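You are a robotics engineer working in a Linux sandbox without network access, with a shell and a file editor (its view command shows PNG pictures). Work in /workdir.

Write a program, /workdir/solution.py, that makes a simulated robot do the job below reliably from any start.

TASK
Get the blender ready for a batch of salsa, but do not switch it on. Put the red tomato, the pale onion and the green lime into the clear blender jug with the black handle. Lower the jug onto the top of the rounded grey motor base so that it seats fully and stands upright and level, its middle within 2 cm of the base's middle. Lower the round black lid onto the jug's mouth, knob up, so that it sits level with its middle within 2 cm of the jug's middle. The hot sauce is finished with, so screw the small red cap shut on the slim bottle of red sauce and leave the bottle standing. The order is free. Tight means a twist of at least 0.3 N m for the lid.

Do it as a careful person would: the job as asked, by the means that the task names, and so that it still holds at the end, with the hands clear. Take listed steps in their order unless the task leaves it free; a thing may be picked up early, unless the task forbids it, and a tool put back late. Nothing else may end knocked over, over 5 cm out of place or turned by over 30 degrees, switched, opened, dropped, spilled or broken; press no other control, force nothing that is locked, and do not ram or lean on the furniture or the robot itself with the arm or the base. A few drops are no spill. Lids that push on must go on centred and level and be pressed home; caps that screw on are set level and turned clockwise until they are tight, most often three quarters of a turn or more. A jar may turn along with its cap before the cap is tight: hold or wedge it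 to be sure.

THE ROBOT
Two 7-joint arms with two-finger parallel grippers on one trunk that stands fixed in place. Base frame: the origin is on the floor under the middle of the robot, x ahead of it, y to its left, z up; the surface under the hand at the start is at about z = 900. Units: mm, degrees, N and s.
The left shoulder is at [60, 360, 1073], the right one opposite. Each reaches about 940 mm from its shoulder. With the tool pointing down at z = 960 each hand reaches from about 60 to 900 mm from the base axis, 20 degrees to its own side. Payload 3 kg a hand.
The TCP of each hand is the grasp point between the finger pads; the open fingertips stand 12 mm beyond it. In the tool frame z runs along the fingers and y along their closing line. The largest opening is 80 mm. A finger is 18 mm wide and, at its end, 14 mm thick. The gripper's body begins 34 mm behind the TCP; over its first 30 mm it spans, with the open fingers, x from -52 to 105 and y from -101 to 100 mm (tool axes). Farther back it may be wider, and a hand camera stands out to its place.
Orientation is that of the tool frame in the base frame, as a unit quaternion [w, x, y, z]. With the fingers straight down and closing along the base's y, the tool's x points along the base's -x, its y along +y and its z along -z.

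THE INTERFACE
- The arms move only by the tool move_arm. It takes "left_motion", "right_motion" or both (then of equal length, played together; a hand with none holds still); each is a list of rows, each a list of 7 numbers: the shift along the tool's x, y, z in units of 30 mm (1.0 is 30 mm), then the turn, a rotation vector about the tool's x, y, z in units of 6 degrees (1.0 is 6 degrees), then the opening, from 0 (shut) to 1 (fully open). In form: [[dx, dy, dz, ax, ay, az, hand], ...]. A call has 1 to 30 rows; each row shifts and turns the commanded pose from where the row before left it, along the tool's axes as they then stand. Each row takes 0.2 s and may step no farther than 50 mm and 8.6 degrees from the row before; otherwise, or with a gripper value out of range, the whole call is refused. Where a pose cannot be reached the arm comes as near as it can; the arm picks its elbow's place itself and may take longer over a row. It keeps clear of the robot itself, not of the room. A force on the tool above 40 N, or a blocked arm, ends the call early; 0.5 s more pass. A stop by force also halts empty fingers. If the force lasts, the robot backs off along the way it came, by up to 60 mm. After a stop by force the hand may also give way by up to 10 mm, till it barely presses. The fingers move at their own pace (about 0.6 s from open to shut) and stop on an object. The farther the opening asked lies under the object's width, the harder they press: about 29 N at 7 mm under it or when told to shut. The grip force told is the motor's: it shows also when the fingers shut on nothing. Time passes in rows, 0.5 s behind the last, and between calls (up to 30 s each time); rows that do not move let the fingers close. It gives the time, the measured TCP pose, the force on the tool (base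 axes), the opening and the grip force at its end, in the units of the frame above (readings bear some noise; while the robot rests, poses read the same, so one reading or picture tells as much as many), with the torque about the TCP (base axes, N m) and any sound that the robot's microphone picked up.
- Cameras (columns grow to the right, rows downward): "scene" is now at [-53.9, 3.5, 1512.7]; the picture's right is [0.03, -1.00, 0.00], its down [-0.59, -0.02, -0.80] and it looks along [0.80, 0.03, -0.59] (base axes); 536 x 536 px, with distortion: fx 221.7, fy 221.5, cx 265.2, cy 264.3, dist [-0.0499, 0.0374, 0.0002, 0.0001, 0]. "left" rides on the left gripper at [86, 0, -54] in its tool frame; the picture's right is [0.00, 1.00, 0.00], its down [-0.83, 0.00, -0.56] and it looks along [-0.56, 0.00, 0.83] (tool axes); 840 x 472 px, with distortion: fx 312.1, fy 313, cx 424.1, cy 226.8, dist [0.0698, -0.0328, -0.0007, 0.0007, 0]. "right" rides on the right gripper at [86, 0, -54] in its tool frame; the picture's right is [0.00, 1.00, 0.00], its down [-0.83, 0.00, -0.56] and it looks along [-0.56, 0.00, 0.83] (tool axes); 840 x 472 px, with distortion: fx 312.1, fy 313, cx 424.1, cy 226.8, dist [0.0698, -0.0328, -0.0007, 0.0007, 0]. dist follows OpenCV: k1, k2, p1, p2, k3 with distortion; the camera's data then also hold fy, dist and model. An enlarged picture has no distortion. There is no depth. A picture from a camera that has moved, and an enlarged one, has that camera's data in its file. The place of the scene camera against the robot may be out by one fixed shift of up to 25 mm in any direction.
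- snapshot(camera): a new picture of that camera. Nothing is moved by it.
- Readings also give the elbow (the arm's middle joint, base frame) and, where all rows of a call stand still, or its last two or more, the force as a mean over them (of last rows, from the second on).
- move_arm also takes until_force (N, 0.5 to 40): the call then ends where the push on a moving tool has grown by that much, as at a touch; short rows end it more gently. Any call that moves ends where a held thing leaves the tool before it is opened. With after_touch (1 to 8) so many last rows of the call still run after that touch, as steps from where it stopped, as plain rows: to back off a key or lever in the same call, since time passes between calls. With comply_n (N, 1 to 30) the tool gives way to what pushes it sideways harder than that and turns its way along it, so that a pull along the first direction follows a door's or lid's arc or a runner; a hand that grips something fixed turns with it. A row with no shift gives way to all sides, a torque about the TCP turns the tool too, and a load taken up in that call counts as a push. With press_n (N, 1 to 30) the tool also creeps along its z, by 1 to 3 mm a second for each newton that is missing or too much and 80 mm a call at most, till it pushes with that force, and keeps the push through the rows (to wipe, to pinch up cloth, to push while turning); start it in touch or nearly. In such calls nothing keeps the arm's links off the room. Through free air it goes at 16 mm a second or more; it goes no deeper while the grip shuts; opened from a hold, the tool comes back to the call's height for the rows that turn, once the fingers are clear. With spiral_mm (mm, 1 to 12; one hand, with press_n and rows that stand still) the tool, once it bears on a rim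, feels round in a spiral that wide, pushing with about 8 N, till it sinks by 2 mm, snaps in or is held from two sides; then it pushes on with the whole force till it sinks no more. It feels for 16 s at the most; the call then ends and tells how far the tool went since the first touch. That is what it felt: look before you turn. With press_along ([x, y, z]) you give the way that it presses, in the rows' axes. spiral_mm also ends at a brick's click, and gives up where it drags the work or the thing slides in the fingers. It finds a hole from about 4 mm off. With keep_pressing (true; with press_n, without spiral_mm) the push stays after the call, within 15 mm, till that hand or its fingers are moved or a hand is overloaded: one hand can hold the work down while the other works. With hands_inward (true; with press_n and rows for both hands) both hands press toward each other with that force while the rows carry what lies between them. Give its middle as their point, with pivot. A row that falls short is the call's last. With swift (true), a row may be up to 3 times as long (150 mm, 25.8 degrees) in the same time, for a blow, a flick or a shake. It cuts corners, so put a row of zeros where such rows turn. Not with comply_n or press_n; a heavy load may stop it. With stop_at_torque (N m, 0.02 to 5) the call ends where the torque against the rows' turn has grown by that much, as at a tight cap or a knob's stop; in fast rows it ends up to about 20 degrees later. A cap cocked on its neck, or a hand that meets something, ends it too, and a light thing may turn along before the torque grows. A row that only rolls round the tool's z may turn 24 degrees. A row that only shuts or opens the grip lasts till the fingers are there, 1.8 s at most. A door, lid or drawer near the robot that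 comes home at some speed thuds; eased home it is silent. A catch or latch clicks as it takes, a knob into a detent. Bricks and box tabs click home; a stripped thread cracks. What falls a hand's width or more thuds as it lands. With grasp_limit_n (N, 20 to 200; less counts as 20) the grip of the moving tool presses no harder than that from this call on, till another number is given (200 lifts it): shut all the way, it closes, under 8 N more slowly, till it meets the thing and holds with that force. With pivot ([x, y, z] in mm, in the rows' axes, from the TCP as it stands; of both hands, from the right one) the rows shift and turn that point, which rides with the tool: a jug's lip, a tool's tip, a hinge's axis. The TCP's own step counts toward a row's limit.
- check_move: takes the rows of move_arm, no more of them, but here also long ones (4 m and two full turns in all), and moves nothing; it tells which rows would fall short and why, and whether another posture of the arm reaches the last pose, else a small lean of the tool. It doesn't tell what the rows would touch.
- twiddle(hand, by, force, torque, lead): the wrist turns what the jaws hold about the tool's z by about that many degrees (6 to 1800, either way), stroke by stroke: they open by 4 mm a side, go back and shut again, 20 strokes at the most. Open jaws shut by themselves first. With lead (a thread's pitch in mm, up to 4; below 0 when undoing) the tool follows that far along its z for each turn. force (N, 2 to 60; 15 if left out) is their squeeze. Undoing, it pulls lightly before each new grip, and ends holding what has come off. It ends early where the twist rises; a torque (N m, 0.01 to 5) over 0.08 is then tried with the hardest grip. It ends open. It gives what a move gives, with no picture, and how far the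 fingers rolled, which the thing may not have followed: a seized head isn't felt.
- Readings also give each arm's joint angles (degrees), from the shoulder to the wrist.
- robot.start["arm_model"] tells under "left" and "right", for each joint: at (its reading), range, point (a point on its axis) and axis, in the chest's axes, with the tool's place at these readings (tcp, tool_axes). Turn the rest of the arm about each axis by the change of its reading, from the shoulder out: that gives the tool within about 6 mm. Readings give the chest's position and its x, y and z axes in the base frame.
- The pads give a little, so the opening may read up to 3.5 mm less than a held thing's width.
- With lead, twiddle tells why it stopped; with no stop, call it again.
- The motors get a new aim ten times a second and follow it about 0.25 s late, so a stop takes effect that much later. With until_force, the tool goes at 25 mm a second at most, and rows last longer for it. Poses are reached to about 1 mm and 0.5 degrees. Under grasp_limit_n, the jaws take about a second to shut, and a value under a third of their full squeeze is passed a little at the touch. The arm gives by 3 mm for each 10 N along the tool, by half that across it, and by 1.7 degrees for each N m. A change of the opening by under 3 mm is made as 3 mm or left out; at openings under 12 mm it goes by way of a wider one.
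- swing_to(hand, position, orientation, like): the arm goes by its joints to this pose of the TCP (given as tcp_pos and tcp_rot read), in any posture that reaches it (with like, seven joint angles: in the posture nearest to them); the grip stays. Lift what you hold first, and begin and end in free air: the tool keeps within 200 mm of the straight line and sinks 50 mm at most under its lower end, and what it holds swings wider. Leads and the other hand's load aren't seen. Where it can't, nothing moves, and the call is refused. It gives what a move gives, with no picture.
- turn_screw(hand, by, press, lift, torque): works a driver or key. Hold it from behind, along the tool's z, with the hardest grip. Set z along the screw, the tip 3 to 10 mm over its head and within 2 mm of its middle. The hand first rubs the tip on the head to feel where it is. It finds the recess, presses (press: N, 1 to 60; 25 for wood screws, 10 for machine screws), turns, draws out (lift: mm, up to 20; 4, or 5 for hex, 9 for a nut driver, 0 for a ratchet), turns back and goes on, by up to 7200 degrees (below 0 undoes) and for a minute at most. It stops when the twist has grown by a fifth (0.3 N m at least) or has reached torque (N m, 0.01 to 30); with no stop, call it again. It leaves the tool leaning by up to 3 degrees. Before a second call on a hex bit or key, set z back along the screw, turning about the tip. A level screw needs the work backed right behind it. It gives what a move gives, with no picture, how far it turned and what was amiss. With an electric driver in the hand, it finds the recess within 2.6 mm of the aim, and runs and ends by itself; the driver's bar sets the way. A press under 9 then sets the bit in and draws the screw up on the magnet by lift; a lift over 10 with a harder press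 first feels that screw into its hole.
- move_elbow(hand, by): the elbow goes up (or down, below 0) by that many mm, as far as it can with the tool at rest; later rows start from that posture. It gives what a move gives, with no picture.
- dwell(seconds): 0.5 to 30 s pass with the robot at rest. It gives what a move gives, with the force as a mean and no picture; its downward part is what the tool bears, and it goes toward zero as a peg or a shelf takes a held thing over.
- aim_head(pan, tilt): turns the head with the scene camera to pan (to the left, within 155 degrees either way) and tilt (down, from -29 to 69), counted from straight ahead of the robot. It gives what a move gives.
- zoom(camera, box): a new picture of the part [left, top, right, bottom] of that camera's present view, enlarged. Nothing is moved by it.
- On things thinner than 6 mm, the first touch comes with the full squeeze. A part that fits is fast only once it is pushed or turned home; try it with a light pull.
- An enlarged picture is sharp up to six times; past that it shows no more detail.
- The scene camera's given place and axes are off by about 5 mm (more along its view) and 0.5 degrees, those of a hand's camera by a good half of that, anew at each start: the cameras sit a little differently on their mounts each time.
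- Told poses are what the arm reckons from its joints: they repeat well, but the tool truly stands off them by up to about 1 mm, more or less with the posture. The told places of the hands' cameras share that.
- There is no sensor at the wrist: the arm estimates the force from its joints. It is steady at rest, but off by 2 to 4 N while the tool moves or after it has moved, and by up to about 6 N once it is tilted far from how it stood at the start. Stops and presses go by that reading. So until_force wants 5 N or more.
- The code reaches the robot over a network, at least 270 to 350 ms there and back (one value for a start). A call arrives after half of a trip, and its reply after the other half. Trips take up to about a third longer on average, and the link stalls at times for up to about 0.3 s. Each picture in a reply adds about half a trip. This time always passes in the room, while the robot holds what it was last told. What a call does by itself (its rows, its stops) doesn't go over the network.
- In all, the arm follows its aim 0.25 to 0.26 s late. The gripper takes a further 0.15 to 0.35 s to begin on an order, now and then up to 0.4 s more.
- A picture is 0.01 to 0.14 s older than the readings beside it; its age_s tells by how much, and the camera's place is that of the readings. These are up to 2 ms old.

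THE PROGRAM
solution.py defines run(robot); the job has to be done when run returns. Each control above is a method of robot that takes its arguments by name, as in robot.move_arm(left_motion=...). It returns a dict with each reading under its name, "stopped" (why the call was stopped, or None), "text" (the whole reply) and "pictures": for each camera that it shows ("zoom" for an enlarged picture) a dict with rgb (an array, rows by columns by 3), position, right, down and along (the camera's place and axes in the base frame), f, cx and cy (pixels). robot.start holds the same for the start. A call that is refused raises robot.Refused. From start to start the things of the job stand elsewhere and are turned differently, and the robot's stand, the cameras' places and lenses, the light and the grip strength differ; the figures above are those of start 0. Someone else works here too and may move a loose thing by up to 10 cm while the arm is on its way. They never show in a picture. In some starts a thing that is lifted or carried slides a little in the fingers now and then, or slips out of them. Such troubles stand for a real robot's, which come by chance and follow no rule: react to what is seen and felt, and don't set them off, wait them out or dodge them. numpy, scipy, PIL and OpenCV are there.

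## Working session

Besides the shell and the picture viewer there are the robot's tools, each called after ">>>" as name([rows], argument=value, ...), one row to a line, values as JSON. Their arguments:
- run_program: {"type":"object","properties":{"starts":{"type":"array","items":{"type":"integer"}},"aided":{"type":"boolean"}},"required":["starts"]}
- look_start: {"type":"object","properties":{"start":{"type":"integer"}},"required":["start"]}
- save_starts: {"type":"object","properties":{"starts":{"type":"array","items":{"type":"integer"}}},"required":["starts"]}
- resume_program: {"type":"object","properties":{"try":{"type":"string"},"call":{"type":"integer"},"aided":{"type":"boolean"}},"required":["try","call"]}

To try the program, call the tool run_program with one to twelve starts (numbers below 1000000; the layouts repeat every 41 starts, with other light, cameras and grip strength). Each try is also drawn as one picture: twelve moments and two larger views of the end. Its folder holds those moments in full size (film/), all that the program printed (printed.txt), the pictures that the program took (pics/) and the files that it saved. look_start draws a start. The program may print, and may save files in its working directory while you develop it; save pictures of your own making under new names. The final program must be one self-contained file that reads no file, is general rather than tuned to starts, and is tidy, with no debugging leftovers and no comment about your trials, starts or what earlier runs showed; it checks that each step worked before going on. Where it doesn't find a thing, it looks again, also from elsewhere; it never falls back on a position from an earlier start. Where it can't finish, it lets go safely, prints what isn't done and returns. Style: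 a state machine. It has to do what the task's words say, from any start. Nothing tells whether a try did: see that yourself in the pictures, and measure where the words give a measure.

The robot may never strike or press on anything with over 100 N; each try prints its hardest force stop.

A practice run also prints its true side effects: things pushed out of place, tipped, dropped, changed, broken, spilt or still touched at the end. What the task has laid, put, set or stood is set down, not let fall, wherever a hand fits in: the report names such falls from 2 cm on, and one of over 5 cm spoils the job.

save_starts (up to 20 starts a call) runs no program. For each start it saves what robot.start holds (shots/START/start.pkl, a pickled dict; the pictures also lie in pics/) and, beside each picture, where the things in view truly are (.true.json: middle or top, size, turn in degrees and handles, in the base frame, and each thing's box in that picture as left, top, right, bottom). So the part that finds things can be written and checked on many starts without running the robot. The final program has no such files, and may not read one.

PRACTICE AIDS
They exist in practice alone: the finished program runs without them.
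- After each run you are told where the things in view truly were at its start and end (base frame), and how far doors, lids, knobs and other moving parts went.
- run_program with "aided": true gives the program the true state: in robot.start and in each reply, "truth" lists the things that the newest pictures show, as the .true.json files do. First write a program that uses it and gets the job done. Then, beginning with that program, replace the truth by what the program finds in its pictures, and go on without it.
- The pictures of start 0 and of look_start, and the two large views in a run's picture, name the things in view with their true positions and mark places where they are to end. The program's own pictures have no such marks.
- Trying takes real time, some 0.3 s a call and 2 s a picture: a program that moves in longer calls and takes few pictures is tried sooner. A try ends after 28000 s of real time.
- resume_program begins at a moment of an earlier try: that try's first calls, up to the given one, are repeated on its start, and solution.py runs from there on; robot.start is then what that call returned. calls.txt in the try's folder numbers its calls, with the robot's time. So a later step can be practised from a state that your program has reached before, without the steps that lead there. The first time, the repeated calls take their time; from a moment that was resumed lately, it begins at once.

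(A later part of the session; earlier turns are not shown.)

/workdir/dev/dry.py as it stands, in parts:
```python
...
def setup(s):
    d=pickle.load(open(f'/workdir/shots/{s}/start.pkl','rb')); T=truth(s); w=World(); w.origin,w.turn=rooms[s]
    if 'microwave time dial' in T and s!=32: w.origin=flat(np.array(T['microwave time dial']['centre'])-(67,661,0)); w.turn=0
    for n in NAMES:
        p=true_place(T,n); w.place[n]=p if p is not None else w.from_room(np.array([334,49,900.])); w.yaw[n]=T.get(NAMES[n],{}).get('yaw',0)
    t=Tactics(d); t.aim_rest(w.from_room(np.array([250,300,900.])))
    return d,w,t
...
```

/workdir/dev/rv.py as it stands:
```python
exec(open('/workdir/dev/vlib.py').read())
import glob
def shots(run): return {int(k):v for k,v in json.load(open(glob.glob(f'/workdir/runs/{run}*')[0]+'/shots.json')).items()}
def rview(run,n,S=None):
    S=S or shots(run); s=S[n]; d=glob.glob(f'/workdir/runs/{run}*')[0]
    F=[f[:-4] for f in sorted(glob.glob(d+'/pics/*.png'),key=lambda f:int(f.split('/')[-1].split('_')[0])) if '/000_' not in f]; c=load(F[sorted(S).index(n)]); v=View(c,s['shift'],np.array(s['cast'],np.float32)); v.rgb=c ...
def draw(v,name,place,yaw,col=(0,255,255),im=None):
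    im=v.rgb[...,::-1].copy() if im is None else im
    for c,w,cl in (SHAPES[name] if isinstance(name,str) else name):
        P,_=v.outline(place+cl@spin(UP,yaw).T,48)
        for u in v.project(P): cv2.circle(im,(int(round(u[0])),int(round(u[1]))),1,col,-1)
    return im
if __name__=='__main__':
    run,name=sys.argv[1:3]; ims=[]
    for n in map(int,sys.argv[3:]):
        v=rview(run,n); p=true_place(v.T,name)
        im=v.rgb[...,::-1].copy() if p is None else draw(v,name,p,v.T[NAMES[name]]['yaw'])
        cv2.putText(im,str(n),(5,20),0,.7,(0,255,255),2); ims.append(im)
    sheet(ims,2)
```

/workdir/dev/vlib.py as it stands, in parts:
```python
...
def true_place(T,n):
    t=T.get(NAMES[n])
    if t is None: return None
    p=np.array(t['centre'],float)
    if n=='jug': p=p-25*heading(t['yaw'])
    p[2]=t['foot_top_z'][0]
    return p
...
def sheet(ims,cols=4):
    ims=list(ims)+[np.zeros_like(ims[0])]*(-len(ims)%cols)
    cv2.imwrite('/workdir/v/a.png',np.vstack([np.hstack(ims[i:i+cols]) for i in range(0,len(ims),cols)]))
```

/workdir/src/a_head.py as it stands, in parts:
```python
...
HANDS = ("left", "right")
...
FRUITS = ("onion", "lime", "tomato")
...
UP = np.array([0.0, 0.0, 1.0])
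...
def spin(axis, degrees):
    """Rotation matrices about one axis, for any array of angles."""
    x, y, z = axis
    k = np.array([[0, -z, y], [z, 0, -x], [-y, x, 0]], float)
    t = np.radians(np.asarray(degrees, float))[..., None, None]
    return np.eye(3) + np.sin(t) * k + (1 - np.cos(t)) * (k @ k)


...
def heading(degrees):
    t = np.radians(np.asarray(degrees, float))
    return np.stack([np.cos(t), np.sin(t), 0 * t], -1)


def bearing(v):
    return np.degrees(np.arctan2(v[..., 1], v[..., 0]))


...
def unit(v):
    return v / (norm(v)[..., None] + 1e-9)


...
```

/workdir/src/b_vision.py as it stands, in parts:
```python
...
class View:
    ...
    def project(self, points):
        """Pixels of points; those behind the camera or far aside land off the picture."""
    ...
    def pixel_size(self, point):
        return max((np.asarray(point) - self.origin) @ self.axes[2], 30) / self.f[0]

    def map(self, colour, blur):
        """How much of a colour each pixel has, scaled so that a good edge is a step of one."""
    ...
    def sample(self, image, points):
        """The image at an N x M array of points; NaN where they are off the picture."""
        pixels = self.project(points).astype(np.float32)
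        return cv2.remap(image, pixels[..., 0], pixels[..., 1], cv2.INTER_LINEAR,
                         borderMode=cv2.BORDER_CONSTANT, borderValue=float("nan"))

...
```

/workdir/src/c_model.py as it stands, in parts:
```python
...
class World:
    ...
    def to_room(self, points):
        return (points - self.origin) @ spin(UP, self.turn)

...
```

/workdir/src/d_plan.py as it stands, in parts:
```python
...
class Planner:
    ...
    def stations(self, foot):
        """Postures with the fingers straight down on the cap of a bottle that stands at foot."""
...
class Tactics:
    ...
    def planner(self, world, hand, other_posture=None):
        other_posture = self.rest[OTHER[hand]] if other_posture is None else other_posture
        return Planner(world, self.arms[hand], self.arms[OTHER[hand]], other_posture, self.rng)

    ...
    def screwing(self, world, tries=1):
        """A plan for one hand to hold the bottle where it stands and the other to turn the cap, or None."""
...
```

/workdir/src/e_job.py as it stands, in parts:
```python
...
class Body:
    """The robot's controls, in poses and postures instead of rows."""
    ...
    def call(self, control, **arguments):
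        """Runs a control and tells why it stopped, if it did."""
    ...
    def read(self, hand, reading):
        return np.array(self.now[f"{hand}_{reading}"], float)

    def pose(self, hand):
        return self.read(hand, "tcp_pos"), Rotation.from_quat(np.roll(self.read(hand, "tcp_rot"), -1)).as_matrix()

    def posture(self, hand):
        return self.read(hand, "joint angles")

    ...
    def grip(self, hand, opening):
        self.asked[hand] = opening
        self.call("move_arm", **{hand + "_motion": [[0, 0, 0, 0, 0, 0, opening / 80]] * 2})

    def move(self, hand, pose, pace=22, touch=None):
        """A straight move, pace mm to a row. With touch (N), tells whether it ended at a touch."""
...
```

View /workdir/v/a.png

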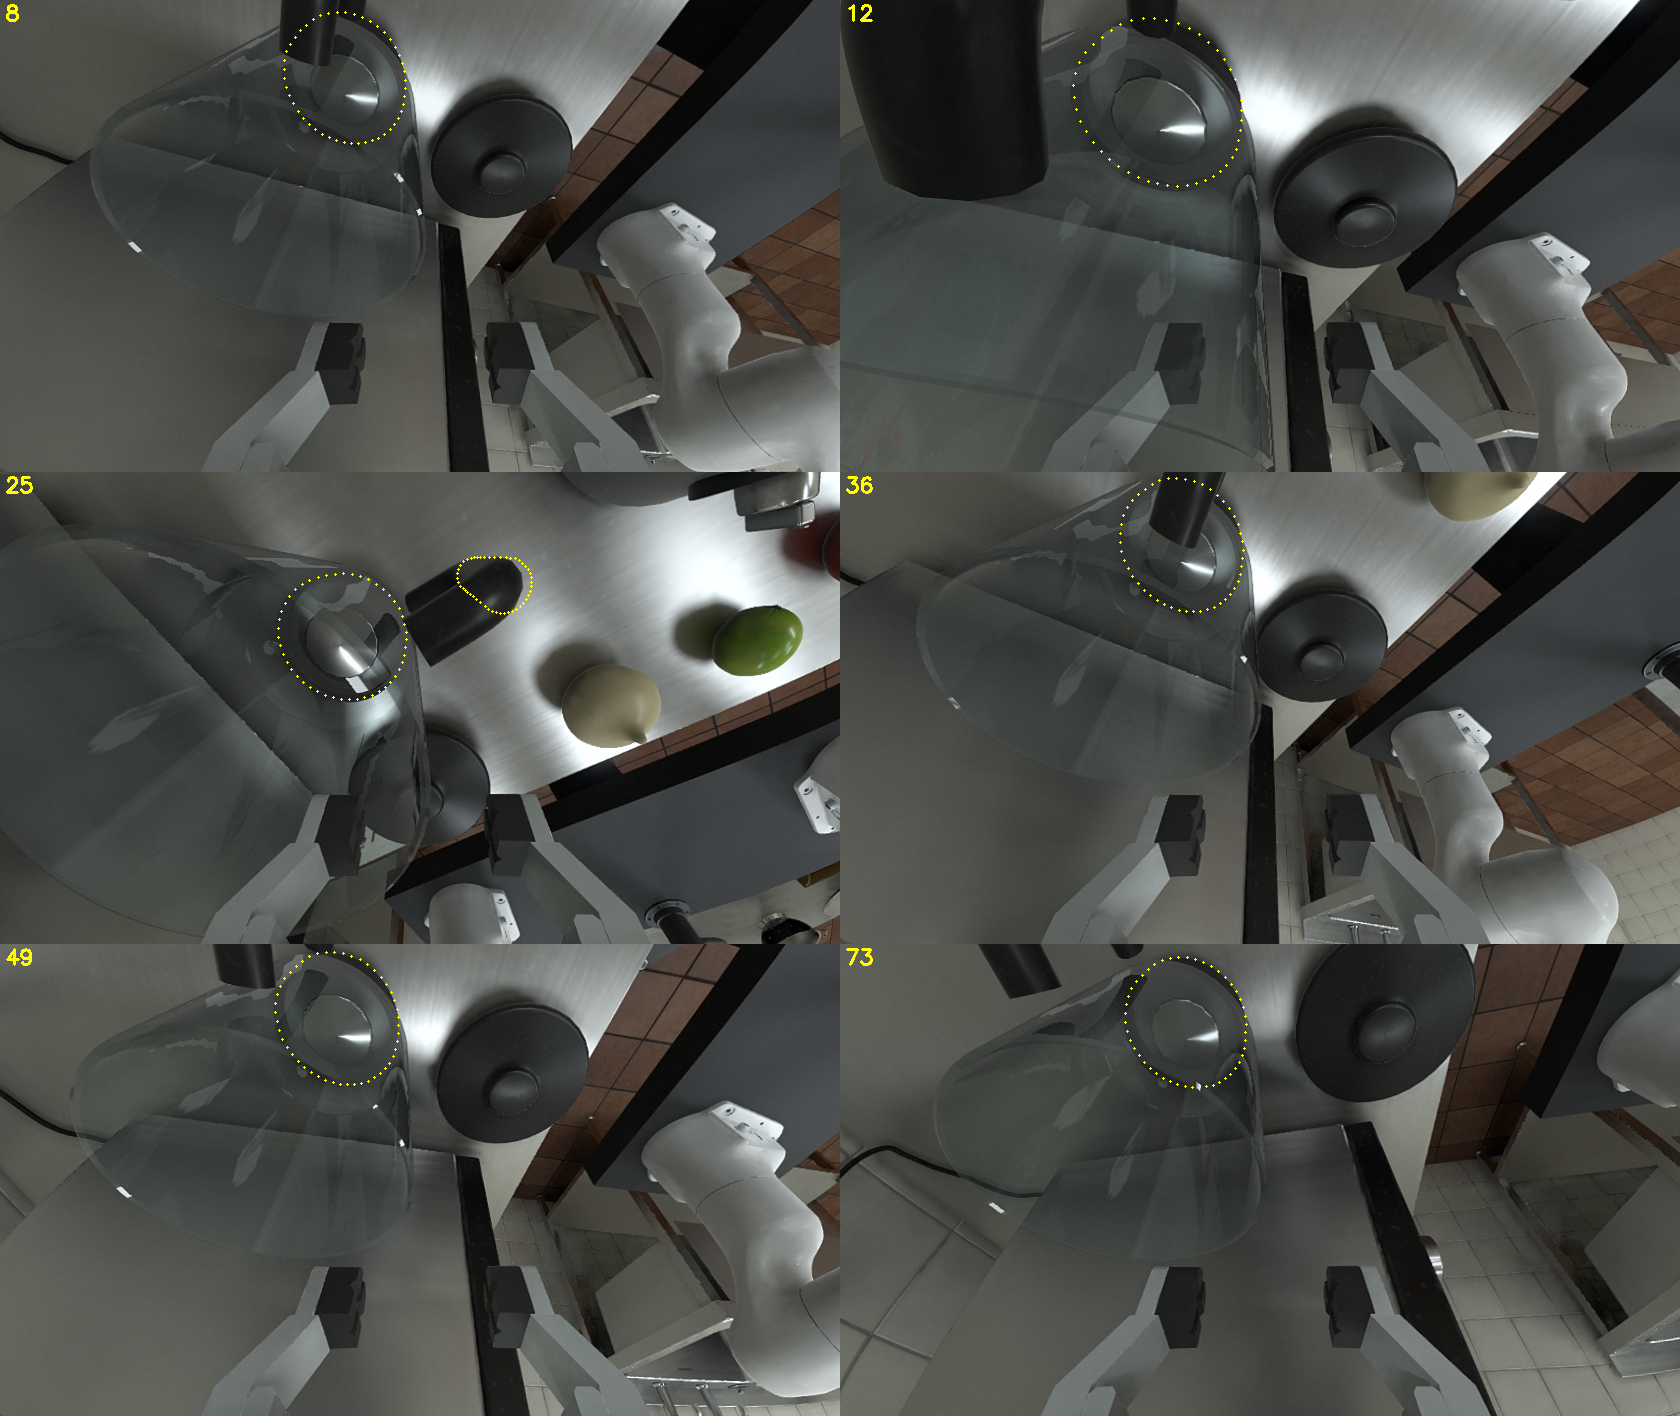

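```bash
cd /workdir; cat > dev/j1.py <<'E'
exec(open('/workdir/dev/rv.py').read().split("if __name__")[0])
S=shots('017')
ims=[]
for n in (8,25,49,73):
    v=rview('017',n,S); p=true_place(v.T,'jug')
    g=v.map('light',1.0)*0.25
    gx,gy=np.gradient(g); m=np.hypot(gx,gy)
    im=cv2.cvtColor((np.tanh(m/0.02)*255).astype(np.uint8),cv2.COLOR_GRAY2BGR)
    ims.append(im)
    print(n,v.T['blender jug'])
sheet(ims,2)
# radius/height scan
V=[rview('017',n,S) for n in (8,10,12,23,25,36,38,49,73)]
R=np.arange(15,75,0.5); H=np.arange(0,212,1.)
acc=np.zeros((len(H),len(R)))
c=heading(np.arange(0,360,4.))
for v in V:
    p=true_place(v.T,'jug'); g=v.map('light',1.0)*0.25
    for i,h in enumerate(H):
        P=p+h*UP+R[:,None,None]*c; w=v.pixel_size(p+h*UP)
        d=np.abs(v.sample(g,P+w*c)-v.sample(g,P-w*c))
        acc[i]+=np.nan_to_num(np.tanh(d/0.05)).mean(1)/len(V)
from scipy.ndimage import maximum_filter
for i,j in sorted(zip(*np.nonzero((acc==maximum_filter(acc,5))&(acc>.33))),key=lambda t:-acc[t]): print(H[i],R[j],'%.2f'%acc[i,j])
cv2.imwrite('/workdir/v/b.png',cv2.resize((acc[::-1]/acc.max()*255).astype(np.uint8),None,fx=4,fy=4,interpolation=0))
E
python3 dev/j1.py | head -30
```

```text
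8 {'name': 'blender jug', 'centre': [663.0, 152.0, 1003.0], 'size': [190.0, 136.0, 205.0], 'yaw': -90.0, 'tilt': 0, 'foot_top_z': [900.0, 1105.0], 'handles': [[663.0, 69.0, 1027.0]]}
25 {'name': 'blender jug', 'centre': [663.0, 152.0, 1003.0], 'size': [190.0, 136.0, 205.0], 'yaw': -90.0, 'tilt': 0, 'foot_top_z': [900.0, 1105.0], 'handles': [[663.0, 69.0, 1027.0]]}
49 {'name': 'blender jug', 'centre': [663.0, 152.0, 1003.0], 'size': [190.0, 136.0, 205.0], 'yaw': -90.0, 'tilt': 0, 'foot_top_z': [900.0, 1105.0], 'handles': [[663.0, 69.0, 1027.0]]}
73 {'name': 'blender jug', 'centre': [663.0, 152.0, 1003.0], 'size': [190.0, 136.0, 205.0], 'yaw': -90.0, 'tilt': 0, 'foot_top_z': [900.0, 1105.0], 'handles': [[663.0, 69.0, 1027.0]]}
30.0 29.0 0.79
29.0 52.0 0.68
34.0 49.5 0.67
18.0 55.0 0.64
37.0 48.0 0.63
23.0 55.0 0.63
13.0 24.5 0.62
26.0 45.5 0.61
1.0 27.5 0.60
0.0 18.5 0.60
7.0 42.5 0.60
7.0 26.5 0.60
11.0 54.0 0.60
2.0 44.5 0.60
7.0 25.0 0.60
0.0 51.0 0.57
62.0 61.0 0.57
54.0 35.5 0.55
54.0 37.0 0.55
46.0 34.5 0.55
2.0 41.0 0.53
17.0 37.5 0.53
73.0 63.0 0.51
9.0 47.5 0.51
78.0 64.0 0.51
33.0 41.5 0.51
```

View /workdir/v/a.png

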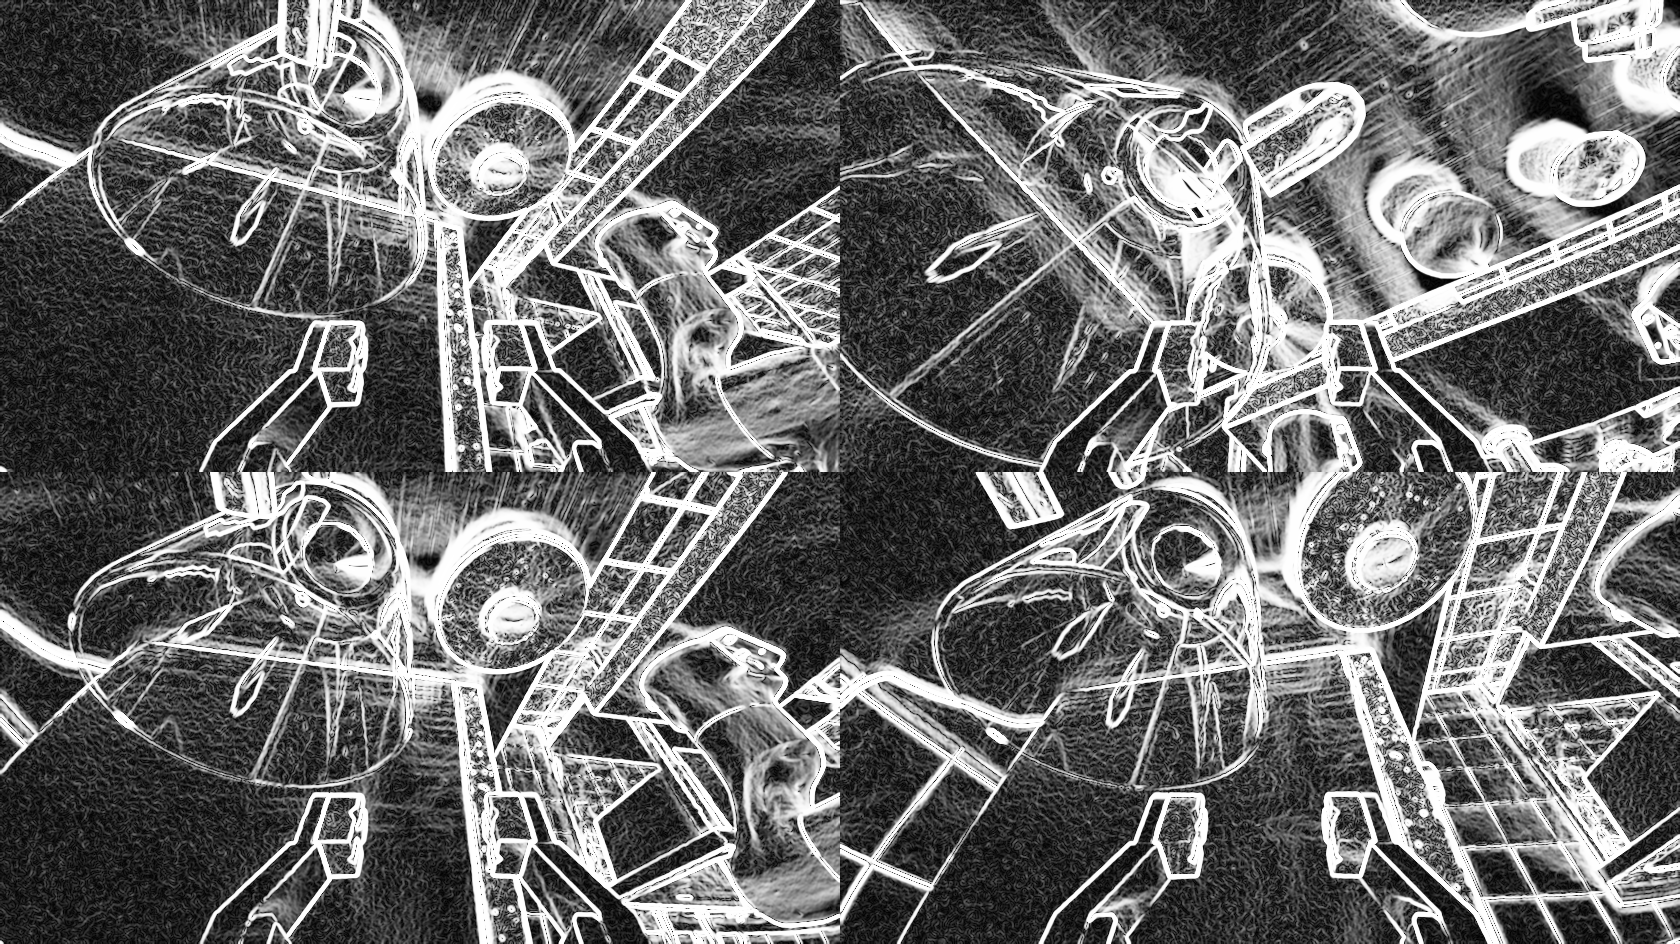

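```bash
cd /workdir; cat > dev/j2.py <<'E'
exec(open('/workdir/dev/rv.py').read().split("if __name__")[0])
S=shots('017')
def edges(v,blur,eps=0.004):
    k=('e',blur,eps)
    if k not in v._maps:
        gy,gx=np.gradient(cv2.GaussianBlur(v.log.mean(2),(0,0),1.0))
        n=gx*gx+gy*gy+eps*eps
        v._maps[k]=cv2.GaussianBlur(np.dstack([(gx*gx-gy*gy)/n,2*gx*gy/n]),(0,0),blur)
    return v._maps[k]
def align(v,P,Tn,shifts,blur=1.0):
    t=unit(v.project(P+shifts.mean(0)+Tn)-v.project(P+shifts.mean(0)))
    w=-np.stack([t[:,0]**2-t[:,1]**2,2*t[:,0]*t[:,1]],-1)
    s=(v.sample(edges(v,blur),P+shifts[:,None])*w).sum(-1)
    return np.nan_to_num(s).mean(1),np.isfinite(s).mean(1)
if __name__=='__main__':
    V=[rview('017',n,S) for n in (8,10,12,23,25,36,38,49,73)]
    R=np.arange(15,75,0.5); H=np.arange(0,212,1.)
    acc=np.zeros((len(H),len(R)))
    a=np.arange(0,360,4.); c=heading(a); tn=heading(a+90)
    for v in V:
        p=true_place(v.T,'jug')
        for j,r in enumerate(R):
          for i in range(0,len(H),10):
            s,seen=align(v,p+r*c,tn,H[i:i+10,None]*UP)
            acc[i:i+10,j]+=s/np.maximum(seen,.5)/len(V)
    from scipy.ndimage import maximum_filter
    for i,j in sorted(zip(*np.nonzero((acc==maximum_filter(acc,5))&(acc>.25))),key=lambda t:-acc[t]): print(H[i],R[j],'%.2f'%acc[i,j])
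    cv2.imwrite('/workdir/v/b.png',cv2.resize((np.clip(acc[::-1],0,1)/acc.max()*255).astype(np.uint8),None,fx=4,fy=4,interpolation=0))
E
python3 dev/j2.py | head -30
```

```text
28.0 28.5 0.56
33.0 50.0 0.52
30.0 51.5 0.52
24.0 46.5 0.48
206.0 67.5 0.47
205.0 69.0 0.47
12.0 53.5 0.45
1.0 45.0 0.45
7.0 42.5 0.43
19.0 54.5 0.42
0.0 51.0 0.42
10.0 47.0 0.38
61.0 60.5 0.36
0.0 28.5 0.31
84.0 63.5 0.26
45.0 34.0 0.25
73.0 63.0 0.25
```

View /workdir/v/b.png

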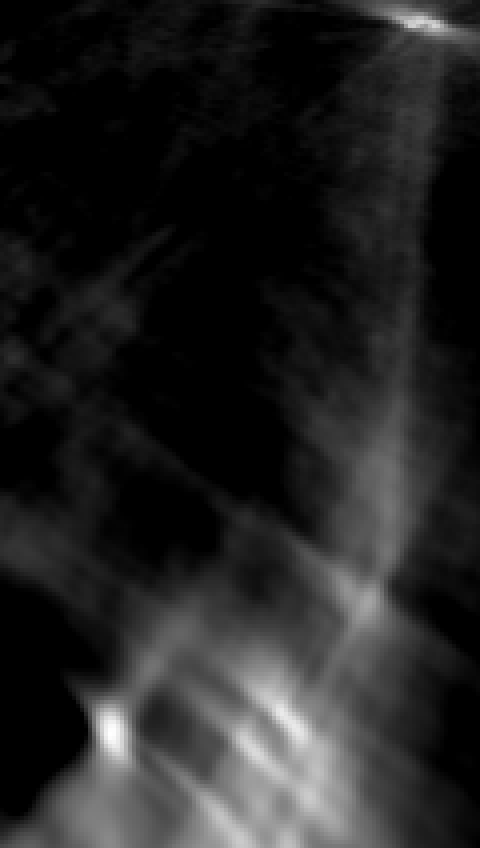

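```bash
cd /workdir; cat > dev/b1.py <<'E'
exec(open('/workdir/dev/dry.py').read().split("if __name__")[0])
for s in map(int,sys.argv[1:]):
    d,w,t=setup(s); out=f'{s:2d} bottle {w.place["bottle"][:2]} room {w.to_room(w.place["bottle"])[:2]} base {w.to_room(w.place["base"])[:2]} '
    def row(w):
        st=[np.min(t.planner(w,h).stations(w.place['bottle']).cost,initial=np.inf) for h in HANDS]
        p=t.screwing(w,2)
        return f'st {st[0]:.0f} {st[1]:.0f} both {np.inf if p is None else p.cost:.0f}'
    out+='| first: '+row(w)
    w.place['jug']=w.place['base']+150*UP; w.yaw['jug']=bearing(w.place['base']-w.place['bottle'])
    w.place['lid']=w.place['jug']+193*UP
    for f in FRUITS: del w.place[f]
    print(out,'| last:',row(w),flush=True)
E
cat dev/par.sh; time dev/par.sh dev/b1.py $(seq 0 40) | sort -n
```

```text
#!/bin/bash
# par.sh script args... : splits args over two processes
export OMP_NUM_THREADS=1 OPENBLAS_NUM_THREADS=1; s=$1; shift; a=(); b=(); i=0
for x in "$@"; do if (( i%2 )); then b+=($x); else a+=($x); fi; ((i++)); done
python3 $s "${a[@]}" > /tmp/a.txt 2>&1 & python3 $s "${b[@]}" > /tmp/b.txt 2>&1; wait; cat /tmp/a.txt /tmp/b.txt | sort -n
 0 bottle [ 815. -246.] room [399.  53.] base [290. 197.] | first: st inf inf both inf | last: st inf inf both inf
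 1 bottle [ 597. -217.] room [231.  83.] base [254. 210.] | first: st inf 2 both 44 | last: st inf inf both inf
 2 bottle [ 656. -225.] room [240.  74.] base [227. 284.] | first: st inf 1 both 21 | last: st inf 2 both 11
 3 bottle [ 510. -179.] room [ 94. 171.] base [299. 212.] | first: st 5 3 both 35 | last: st 2 1 both 13
 4 bottle [ 565. -119.] room [199. 180.] base [360. 242.] | first: st 3 2 both 53 | last: st inf inf both inf
 5 bottle [ 530. -223.] room [164.  27.] base [294. 350.] | first: st 6 4 both 11 | last: st 5 1 both 12
 6 bottle [ 557. -285.] room [191.  65.] base [388. 218.] | first: st inf 1 both 26 | last: st inf 1 both 9
 7 bottle [ 807. -170.] room [441.  79.] base [278. 192.] | first: st inf inf both inf | last: st inf inf both inf
 8 bottle [ 711. -257.] room [245.  42.] base [355. 207.] | first: st inf 2 both 29 | last: st inf 17 both 32
 9 bottle [ 597. -316.] room [231.  34.] base [249. 192.] | first: st inf 2 both inf | last: st inf inf both inf
10 bottle [ 693. -303.] room [277.  46.] base [254. 209.] | first: st inf 3 both inf | last: st inf inf both inf
11 bottle [ 631. -119.] room [265. 180.] base [415. 229.] | first: st 1 2 both 40 | last: st inf inf both inf
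12 bottle [ 564. -215.] room [198.  34.] base [221. 182.] | first: st inf 1 both 56 | last: st inf inf both inf
13 bottle [ 635. -234.] room [219.  66.] base [285. 241.] | first: st inf 5 both inf | last: st inf inf both inf
14 bottle [ 640. -278.] room [274.  22.] base [226. 211.] | first: st inf 2 both 34 | last: st inf 25 both 56
15 bottle [ 547. -291.] room [181.  58.] base [335. 243.] | first: st inf 1 both 33 | last: st inf 1 both 18
16 bottle [ 465. -247.] room [99. 52.] base [367. 168.] | first: st 2 2 both 11 | last: st 2 3 both 21
17 bottle [ 497. -164.] room [131. 186.] base [366. 186.] | first: st 2 2 both 48 | last: st 1 2 both 13
18 bottle [ 638. -251.] room [272.  48.] base [485. 273.] | first: st inf 5 both 16 | last: st inf 3 both 9
19 bottle [ 599. -169.] room [183.  81.] base [394. 214.] | first: st 19 2 both 27 | last: st 18 3 both 13
20 bottle [493. -27.] room [177. 172.] base [362. 170.] | first: st 0 2 both inf | last: st inf inf both inf
21 bottle [ 795. -249.] room [429.  51.] base [430. 203.] | first: st inf 2 both inf | last: st inf inf both inf
22 bottle [ 908. -223.] room [442.  76.] base [296. 233.] | first: st inf inf both inf | last: st inf inf both inf
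23 bottle [ 517. -298.] room [151.  51.] base [385. 186.] | first: st inf 0 both 39 | last: st inf 1 both 29
24 bottle [ 402. -126.] room [136.  23.] base [274. 221.] | first: st 1 4 both 15 | last: st 3 1 both 12
25 bottle [ 597. -231.] room [231.  69.] base [254. 210.] | first: st inf 2 both inf | last: st inf inf both inf
26 bottle [ 623. -214.] room [207.  85.] base [363. 259.] | first: st inf 5 both 23 | last: st inf 4 both 21
27 bottle [ 653. -264.] room [237.  36.] base [274. 186.] | first: st inf 1 both inf | last: st inf inf both inf
28 bottle [ 634. -261.] room [268.  89.] base [254. 210.] | first: st inf 5 both inf | last: st inf inf both inf
29 bottle [ 617. -275.] room [251.  24.] base [254. 209.] | first: st inf 5 both 29 | last: st inf inf both inf
30 bottle [ 772. -219.] room [406.  30.] base [338. 222.] | first: st inf 2 both 72 | last: st inf 7 both 53
31 bottle [ 398. -133.] room [ 32. 166.] base [254. 209.] | first: st 2 4 both 32 | last: st 2 2 both 29
32 bottle [403. 267.] room [ 55.9 201.9] base [480.7 115.8] | first: st 4 13 both 8 | last: st 0 13 both 9
33 bottle [ 566. -272.] room [200.  78.] base [428. 211.] | first: st inf 1 both 13 | last: st inf 1 both 31
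34 bottle [ 647. -202.] room [229.2  47.2] base [389.7 202.6] | first: st inf 1 both 11 | last: st inf 2 both 11
35 bottle [ 672. -241.] room [254.8  60.9] base [408.4 173.4] | first: st inf 2 both 5 | last: st inf inf both inf
36 bottle [ 667. -220.] room [251.  80.] base [294. 250.] | first: st inf 2 both inf | last: st inf inf both inf
37 bottle [544. -77.] room [128. 223.] base [385. 185.] | first: st 1 2 both 33 | last: st 3 2 both 10
38 bottle [ 789. -208.] room [423.  91.] base [290. 206.] | first: st inf 2 both inf | last: st inf inf both inf
39 bottle [ 588. -266.] room [172.  83.] base [418. 204.] | first: st inf 5 both 20 | last: st inf 2 both 10
40 bottle [ 624. -222.] room [208.  27.] base [222. 212.] | first: st inf 5 both 34 | last: st inf inf both inf
real	0m27.944s
user	0m52.102s
sys	0m1.365s
```

```bash
cd /workdir; grep -n "PLAN\|TROUBLE\|twiddle" runs/017_start0/log.txt | cut -c1-260 | tail -22; cat runs/017_start0/printed.txt | tail -8; sed -n '/^2[6-9][0-9] \|^30[0-9] /p' runs/017_start0/log.txt | cut -c1-200 | tail -45
```

```text
36: 19   64.9 PLAN jug jug -> base right cost 17 lean 10.0 place [ 622.9  125.4 1081.3] end [ 658.5 -149.1 1231.3] cpu 11
44: 25   88.0 TROUBLE reach the jug is not where it was expected
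54: 32   98.4 PLAN jug jug -> base right cost 20 lean -10.0 place [ 597.9  147.1 1081.3] end [ 650.1  -56.9 1231.3] cpu 11
62: 38  122.2 TROUBLE reach the jug has moved
72: 45  132.6 PLAN jug jug -> base right cost 19 lean -10.0 place [ 588.6  169.1 1081.3] end [ 664.1  -43.9 1231.3] cpu 8
78: 49  149.9 TROUBLE reach the jug is not where it was expected
86: 54  156.9 PLAN jug jug -> base right cost 20 lean -10.0 place [ 596.5  147.4 1081.3] end [ 648.7  -58.6 1231.3] cpu 10
96: 62  183.3 TROUBLE reach the jug is not where it was expected
106: 69  194.1 PLAN jug jug -> base right cost 21 lean -10.0 place [ 595.5  190.7 1081.3] end [ 661.7  -45.7 1231.3] cpu 11
112: 73  214.9 TROUBLE reach the jug is not where it was expected
120: 78  221.8 PLAN jug jug -> base right cost 19 lean -10.0 place [ 595.5  190.7 1081.3] end [ 669.   -40.8 1231.3] cpu 12
126: 82  243.0 TROUBLE reach the jug is not where it was expected
134: 87  250.0 PLAN onion onion -> jug left cost 26 lean 40.0 place [492.    6.6 935.8] end [ 658.4  177.2 1107.8] cpu 4
161:108  294.1 PLAN lime lime -> jug left cost 34 lean 0.0 place [ 488.5 -108.7  923. ] end [ 662.   179.3 1111.1] cpu 5
188:129  343.4 PLAN tomato tomato -> jug left cost 31 lean 0.0 place [ 520.4 -207.9  929. ] end [ 655.   182.1 1117. ] cpu 5
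215:150  390.6 PLAN lid lid -> jug left cost 10 lean 12.0 place [489.5 204.6 940.1] end [ 655.   182.1 1145.1] cpu 5
246:176  437.9 TROUBLE seat the lid did not find its seat
262:189  460.2 PLAN lid lid -> jug left cost 12 lean 12.0 place [495.1 205.5 940.1] end [ 655.   182.1 1145.1] cpu 4
303:223  518.1 PLAN cap bottle -> counter right cost 27 lean -25.0 place [ 810.5 -242.7 1069. ] end [ 483.7 -207.8 1069. ] cpu 12
332:245  569.0 PLAN cap cap -> bottle right cost 31 lean -25.0 place [ 747.  -248.2  918.2] end [ 483.3 -208.5 1101.2] cpu 3
364:270  611.9 PLAN screw bottle -> held left cost 8 lean None place [ 482.7 -202.2  987. ] end None cpu 2
386:289  680.8     twiddle right [ 480.5 -210.1 1083.7] op 41.8 gf 0.1 F [0.  0.8 0.3] q [   2  -19   16  136    6   62 -112]  the twist at the wrist rose to the torque asked for {'fingers rolled': 259.0, 'strokes': 5} ['fingers rolled: 259.0', 'strokes: 5']
reach: the jug is not where it was expected
reach: the jug has moved
reach: the jug is not where it was expected
reach: the jug is not where it was expected
reach: the jug is not where it was expected
reach: the jug is not where it was expected
seat: the lid did not find its seat
Not done: the jug is not on the motor base.
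265  606.3     move_arm right [ 495.  -232.  1144.4] op 51.8 gf 0.0 F [-1.2 -0.2  0.4] q [   2  -14    4  124   25   81 -117]    
266  606.3   SEE cap top  0.81 at [ 481.8 -210.1 1072. ] moved [-1.5 -3.   0. ] err [ 0.8 -1.1  1. ] tilt 0
266  606.3 SURVEY
267  610.2     swing_to right [ 310.2 -330.8 1399.6] op 51.8 gf 0.0 F [ 0.7 -0.7 -0.4] q [  6 -38   1 102  -1 120 -20] dq 0   
268  611.9     move_arm right [ 310.2 -330.7 1399.7] op 79.5 gf 0.0 F [ 0.8 -0.8  0. ] q [  6 -38   1 102  -1 120 -20]    
270  611.9   FOUND lid[-7  4  0] jug[-7  5  0] base[-4  3  0] bottle[2 2 0] cap[-4  6  1] lost set()
270  611.9 CHOOSE
270  611.9 PLAN screw bottle -> held left cost 8 lean None place [ 482.7 -202.2  987. ] end None cpu 2
270  611.9 REACH
271  617.5     swing_to left [ 402.6  185.1 1282.7] op 78.1 gf 0.0 F [-0.9  0.1  1.5] q [ -7 -27  30 110  -2 103 -21] dq 0   
272  619.4     swing_to left [ 418.6   67.1 1129.2] op 78.1 gf 0.1 F [0.9 1.1 0.5] q [-18 -14  58 117  -3  85 -23] dq 2   
273  621.5     swing_to left [ 469.2  -52.3 1002.7] op 78.1 gf 0.0 F [-1.9 -0.8  0.2] q [-24  15  68 125  -2  39 -39] dq 1   
274  623.6     swing_to left [ 473.2 -124.7 1032.5] op 78.1 gf 0.1 F [-1.6 -2.3  0. ] q [-30  47  79 134  -7  -8 -51] dq 3   
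275  625.0     move_arm left [ 473.2 -124.8 1032.4] op 72.2 gf 0.0 F [-1.9 -2.5 -0.1] q [-30  47  79 134  -7  -8 -51]    
276  625.0   SEE bottle  0.37 at [ 480.4 -211.8  900. ] moved [-2.9 -4.7  0. ] err [-0.6 -2.8  0. ] tilt 0
277  629.0     move_arm left [ 477.7 -180.1 1001.5] op 72.2 gf 0.1 F [-3.8 -1.1  1.3] q [-15  50  70 125  -6 -10 -51]    
278  629.0   SEE bottle  0.33 at [ 479.8 -206.1  900. ] moved [-0.7  5.8  0. ] err [-1.2  2.9  0. ] tilt 0
279  631.6     move_arm left [ 479.7 -201.6  987.4] op 72.2 gf 0.1 F [-2.7 -1.9  0.4] q [-10  52  66 121  -6 -11 -52]    
280  631.6   SEE bottle  0.27 at [ 480.7 -206.1  900. ] moved [0.9 0.  0. ] err [-0.3  2.9  0. ] tilt 0
280  631.6 GRASP
281  634.3     move_arm left [ 479.1 -201.9  987.7] op 44.4 gf 29.0 F [-1.7 -2.  -0.1] q [-10  52  66 121  -6 -12 -52]    
281  634.3 SCREW
282  636.9     swing_to right [ 484.  -207.  1131.7] op 79.5 gf 0.0 F [-0.7 -1.5  2.1] q [ 10 -19   8 130   3  69 -82] dq 1   
283  638.5     move_arm right [ 483.7 -206.8 1132.1] op 49.6 gf 0.0 F [-0.8 -1.4  1.9] q [ 10 -19   8 130   3  69 -82]    
284  638.5   SEE cap top  0.83 at [ 480.3 -209.4 1072. ] moved [ 3.1 -6.4  0. ] err [0.3 0.6 1. ] tilt 0
285  640.7     move_arm right [ 486.  -213.7 1116.8] op 49.6 gf 0.1 F [ 0.5 -2.3  1. ] q [ 10 -19   8 132   3  66 -84]    
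286  640.7   SEE cap top  0.81 at [ 480.3 -210.1 1072. ] moved [ 0.  -0.7  0. ] err [ 0.3 -0.1  1. ] tilt 0
287  643.3     move_arm right [ 486.4 -214.8 1086.9] op 49.6 gf 0.0 F [ 0.2 -0.3  1.1] q [ 10 -18   8 135   3  63 -83]    
288  643.3   SEE cap top  0.78 at [ 480.3 -211.  1072. ] moved [ 0.  -0.9  0. ] err [ 0.3 -1.   1. ] tilt 0
289  680.8     twiddle right [ 480.5 -210.1 1083.7] op 41.8 gf 0.1 F [0.  0.8 0.3] q [   2  -19   16  136    6   62 -112]  the twist at the wrist rose to the torque asked for {'fingers rolled': 259.0,
290  682.4     move_arm right [ 480.5 -210.1 1083.7] op 50.0 gf 0.2 F [0.  0.7 0.2] q [   2  -19   16  136    6   62 -112]   {'fingers rolled': 259.0, 'strokes': 5} 
291  685.0     move_arm right [ 479.9 -210.7 1173.5] op 50.0 gf 0.0 F [ 0.2 -0.3 -0.1] q [   2  -22   15  126    6   75 -112]   {'fingers rolled': 259.0, 'strokes': 5} 
292  685.0   SEE cap top  0.81 at [ 482.1 -209.5 1072. ] moved [1.8 1.5 0. ] err [ 1.1 -1.5  4. ] tilt 1
293  688.8     swing_to right [ 310.3 -330.  1399.6] op 50.0 gf 0.1 F [0.2 0.6 0.6] q [  6 -38   1 102  -1 120 -19] dq 0  {'fingers rolled': 259.0, 'strokes': 5} 
294  690.4     move_arm left [ 479.  -201.7  987.4] op 72.2 gf 0.0 F [-2.4 -2.3  0.5] q [-10  52  66 121  -6 -12 -52]   {'fingers rolled': 259.0, 'strokes': 5} 
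295  693.0     move_arm left [ 469.  -124.3 1032.3] op 72.2 gf 0.2 F [-1.8 -2.9  0.1] q [-30  48  79 134  -8  -9 -50]   {'fingers rolled': 259.0, 'strokes': 5} 
295  693.0 SURVEY
296  695.4     swing_to left [ 424.9  -80.2 1040.2] op 72.2 gf 0.0 F [-1.1 -2.4  0.5] q [-34  18  82 123   6  47 -21] dq 1  {'fingers rolled': 259.0, 'strokes': 5} 
297  697.6     swing_to left [ 486.1  119.7 1154.9] op 72.2 gf 0.1 F [ 1.  -0.7  0.6] q [-12 -10  40 113   2  83 -20] dq 2  {'fingers rolled': 259.0, 'strokes': 5} 
298  699.9     swing_to left [ 309.5  329.4 1400.1] op 72.2 gf 0.0 F [ 1.1 -1.6 -0.7] q [  6 -38   1 102  -1 120 -19] dq 0  {'fingers rolled': 259.0, 'strokes': 5} 
299  701.5     move_arm left [ 309.7  329.2 1400. ] op 79.9 gf 0.1 F [ 1.1 -1.5 -0.8] q [  6 -38   1 102  -1 120 -19]   {'fingers rolled': 259.0, 'strokes': 5} 
300  703.1     move_arm right [ 310.3 -330.  1399.8] op 79.9 gf 0.0 F [-0.2  0.   0.9] q [  6 -38   1 102  -1 120 -20]   {'fingers rolled': 259.0, 'strokes': 5} 
302  703.1   FOUND lid[-7  4  0] jug[-7  5  0] base[-4  3  0] bottle[1 5 0] cap[-6 11  4] lost set()
302  703.1 CHOOSE
302  703.1 REPORT
```

```bash
cd /workdir; cat dev/mk.sh; cat > dev/x1.py <<'E'

def run(robot):
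    b=Body(robot); b.asked['left']=72; b.asked['right']=50
    def show(tag):
        b.call('snapshot',camera='right'); T={t['name']:t for t in b.now.get('truth') or []}
        print(tag,'tcp',b.read('right','tcp_pos'),'F',b.read('right','ft_force'),'T',b.now['right_wrist_torque'],'q7',b.posture('right')[6],'op',b.read('right','opening'),[(n,T[n]['centre'],T[n]['yaw'],T[n]['tilt']) for n in ('lid','hot sauce bottle') if n in T])
    b.grip('left',72); p,a=b.pose('left'); b.move('left',(p-90*a[:,2],a),10)
    show('start')
    p,a=b.pose('right')
    b.move('right',(np.array([480.5,-209.5,p[2]]),a@spin(UP,-60)),10); p,a=b.pose('right')
    b.move('right',(np.array([480.5,-209.5,1086]),a),5); b.grip('right',0); show('gripped')
    for k in range(6):
        s=b.call('move_arm',right_motion=[[0,0,0,0,0,2,0]]*5,press_n=25,stop_at_torque=0.45,keep_pressing=True); show(f'{k} {s}')
        if s: break
    b.grip('right',50); p,a=b.pose('right'); b.move('right',(p-60*a[:,2],a),10); show('end')
E
(cat src/a_head.py src/b_vision.py src/c_model.py src/d_plan.py src/e_job.py; echo 'np.set_printoptions(precision=1,suppress=True,linewidth=200)'; cat dev/x1.py) > solution.py; sed -n '280,285p' runs/017_start0/calls.txt
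```

```text
#!/bin/bash
cat /workdir/dev/lib0.py /workdir/dev/kin0.py /workdir/dev/$1 > /workdir/solution.py
280 631.9 s snapshot
281 634.3 s move_arm
282 636.9 s swing_to
283 638.5 s move_arm
284 638.8 s snapshot
285 640.7 s move_arm
```

>>> resume_program(try="017_start0", call=283, aided=true)

```text
start 0: the program ran to its end; ended at 669 s after 22 calls; force stops 0; side effects: hot sauce was pushed out of place; picture: runs/018_start0/film.png
truly, at the start (base frame, mm): tomato middle [522.0, -209.0, 925.0], turned 128.0 degrees; blender jug middle [663.0, 152.0, 1003.0], turned -90.0 degrees; onion middle [499.0, 9.0, 939.0], turned -109.0 degrees; lime middle [491.0, -109.0, 923.0], turned -28.0 degrees; blender middle [706.0, -102.0, 975.0], turned -101.0 degrees; blender lid middle [495.0, 204.0, 919.0], turned 97.0 degrees; hot sauce bottle middle [815.0, -246.0, 991.0], turned 56.0 degrees; microwave time dial middle [483.0, 362.0, 1057.0], turned to 0.0 degrees (shut 0.0, open 330.0)
truly, at the end (base frame, mm): tomato middle [649.0, 204.0, 1015.0], turned -8.0 degrees; blender jug middle [662.0, 152.0, 1003.0], turned -90.0 degrees; onion middle [678.0, 187.0, 969.0], turned 57.0 degrees; lime middle [627.0, 163.0, 988.0], turned 60.0 degrees; blender middle [706.0, -102.0, 975.0], turned -101.0 degrees; blender lid middle [660.0, 179.0, 1112.0], turned 84.0 degrees; hot sauce bottle middle [480.0, -206.0, 991.0], turned -12.0 degrees; lid middle [480.0, -206.0, 1078.0], turned -34.0 degrees; blender speed dial middle [615.0, -85.0, 985.0], turned to 0.0 degrees (shut 0.0, open 120.0); blender drive middle [706.0, -102.0, 1046.0], turned to -0.0 degrees (shut 0.0, open 180.0)
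truly, parts that move: microwave time dial turns from 0 (shut) to 330 (open) degrees: 0 at the start, 0 to 0 on the way, 0 at the end; blender drive turns from 0 (shut) to 180 (open) degrees: -0 at the start, -0 to -0 on the way, -0 at the end; blender speed dial turns from 0 (shut) to 120 (open) degrees: 0 at the start, 0 to 0 on the way, 0 at the end; microwave start button slides from 0 (shut) to 2 (open) mm: -0 at the start, -0 to -0 on the way, -0 at the end; microwave stop button slides from 0 (shut) to 2 (open) mm: -0 at the start, -0 to -0 on the way, -0 at the end; right steel cupboard sliding door slides from 0 (shut) to 440 (open) mm: 0 at the start, 0 to 0 on the way, 0 at the end; microwave door turns from 0 (shut) to 100 (open) degrees: 0 at the start, 0 to 0 on the way, 0 at the end; microwave turntable turns from 0 (shut) to 90 (open) degrees: 0 at the start, 0 to 0 on the way, 0 at the end
start tcp [ 483.5 -207.1 1132.1] F [-0.5 -1.3  1.5] T [-0.05, -0.23, -0.04] q7 -82.4 op 49.6 [('lid', [480.0, -210.0, 1080.0], -83.0, 0), ('hot sauce bottle', [480.0, -210.0, 991.0], 51.0, 0)]
gripped tcp [ 479.9 -209.7 1086. ] F [-0.5 -1.9  1.2] T [0.01, -0.17, 0.16] q7 -140.0 op 27.0 [('lid', [480.0, -210.0, 1080.0], -83.0, 0), ('hot sauce bottle', [480.0, -210.0, 991.0], 51.0, 0)]
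0 None tcp [ 481.2 -208.9 1085.4] F [-2.9 -1.2 22.2] T [-0.15, -0.08, 0.12] q7 -82.1 op 27.0 [('lid', [481.0, -209.0, 1080.0], -143.0, 0), ('hot sauce bottle', [481.0, -209.0, 992.0], 49.0, 0)]
1 None tcp [ 481.3 -208.7 1084.4] F [-0.7 -2.5 23.6] T [-0.26, 0.13, 0.26] q7 -24.2 op 27.0 [('lid', [481.0, -209.0, 1079.0], 157.0, 0), ('hot sauce bottle', [481.0, -209.0, 991.0], 49.0, 0)]
2 None tcp [ 481.6 -208.8 1084. ] F [-3.  -2.8 22.5] T [-0.22, -0.27, 0.2] q7 33.8 op 27.0 [('lid', [481.0, -209.0, 1078.0], 97.0, 0), ('hot sauce bottle', [481.0, -209.0, 992.0], 49.0, 0)]
3 None tcp [ 481.6 -209.2 1083.1] F [-1.9 -2.9 24.3] T [-0.34, -0.06, 0.22] q7 90.8 op 27.0 [('lid', [481.0, -209.0, 1078.0], 38.0, 0), ('hot sauce bottle', [481.0, -209.0, 992.0], 49.0, 0)]
4 None tcp [ 482.  -208.8 1082.6] F [-2.2  0.1 29.5] T [-0.03, -0.12, 0.12] q7 119.9 op 27.0 [('lid', [482.0, -208.0, 1078.0], -22.0, 0), ('hot sauce bottle', [481.0, -208.0, 991.0], -1.0, 0)]
5 None tcp [ 480.8 -208.2 1082.5] F [-0.7  2.3 31.1] T [-0.01, 0.01, 0.11] q7 118.6 op 27.0 [('lid', [481.0, -208.0, 1078.0], -34.0, 1), ('hot sauce bottle', [480.0, -207.0, 992.0], -12.0, 1)]
end tcp [ 480.3 -209.8 1132.2] F [-0.7 -0.4  0.7] T [-0.11, -0.12, -0.12] q7 118.8 op 50.0 [('lid', [480.0, -206.0, 1078.0], -34.0, 0), ('hot sauce bottle', [480.0, -206.0, 991.0], -12.0, 0)]
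```

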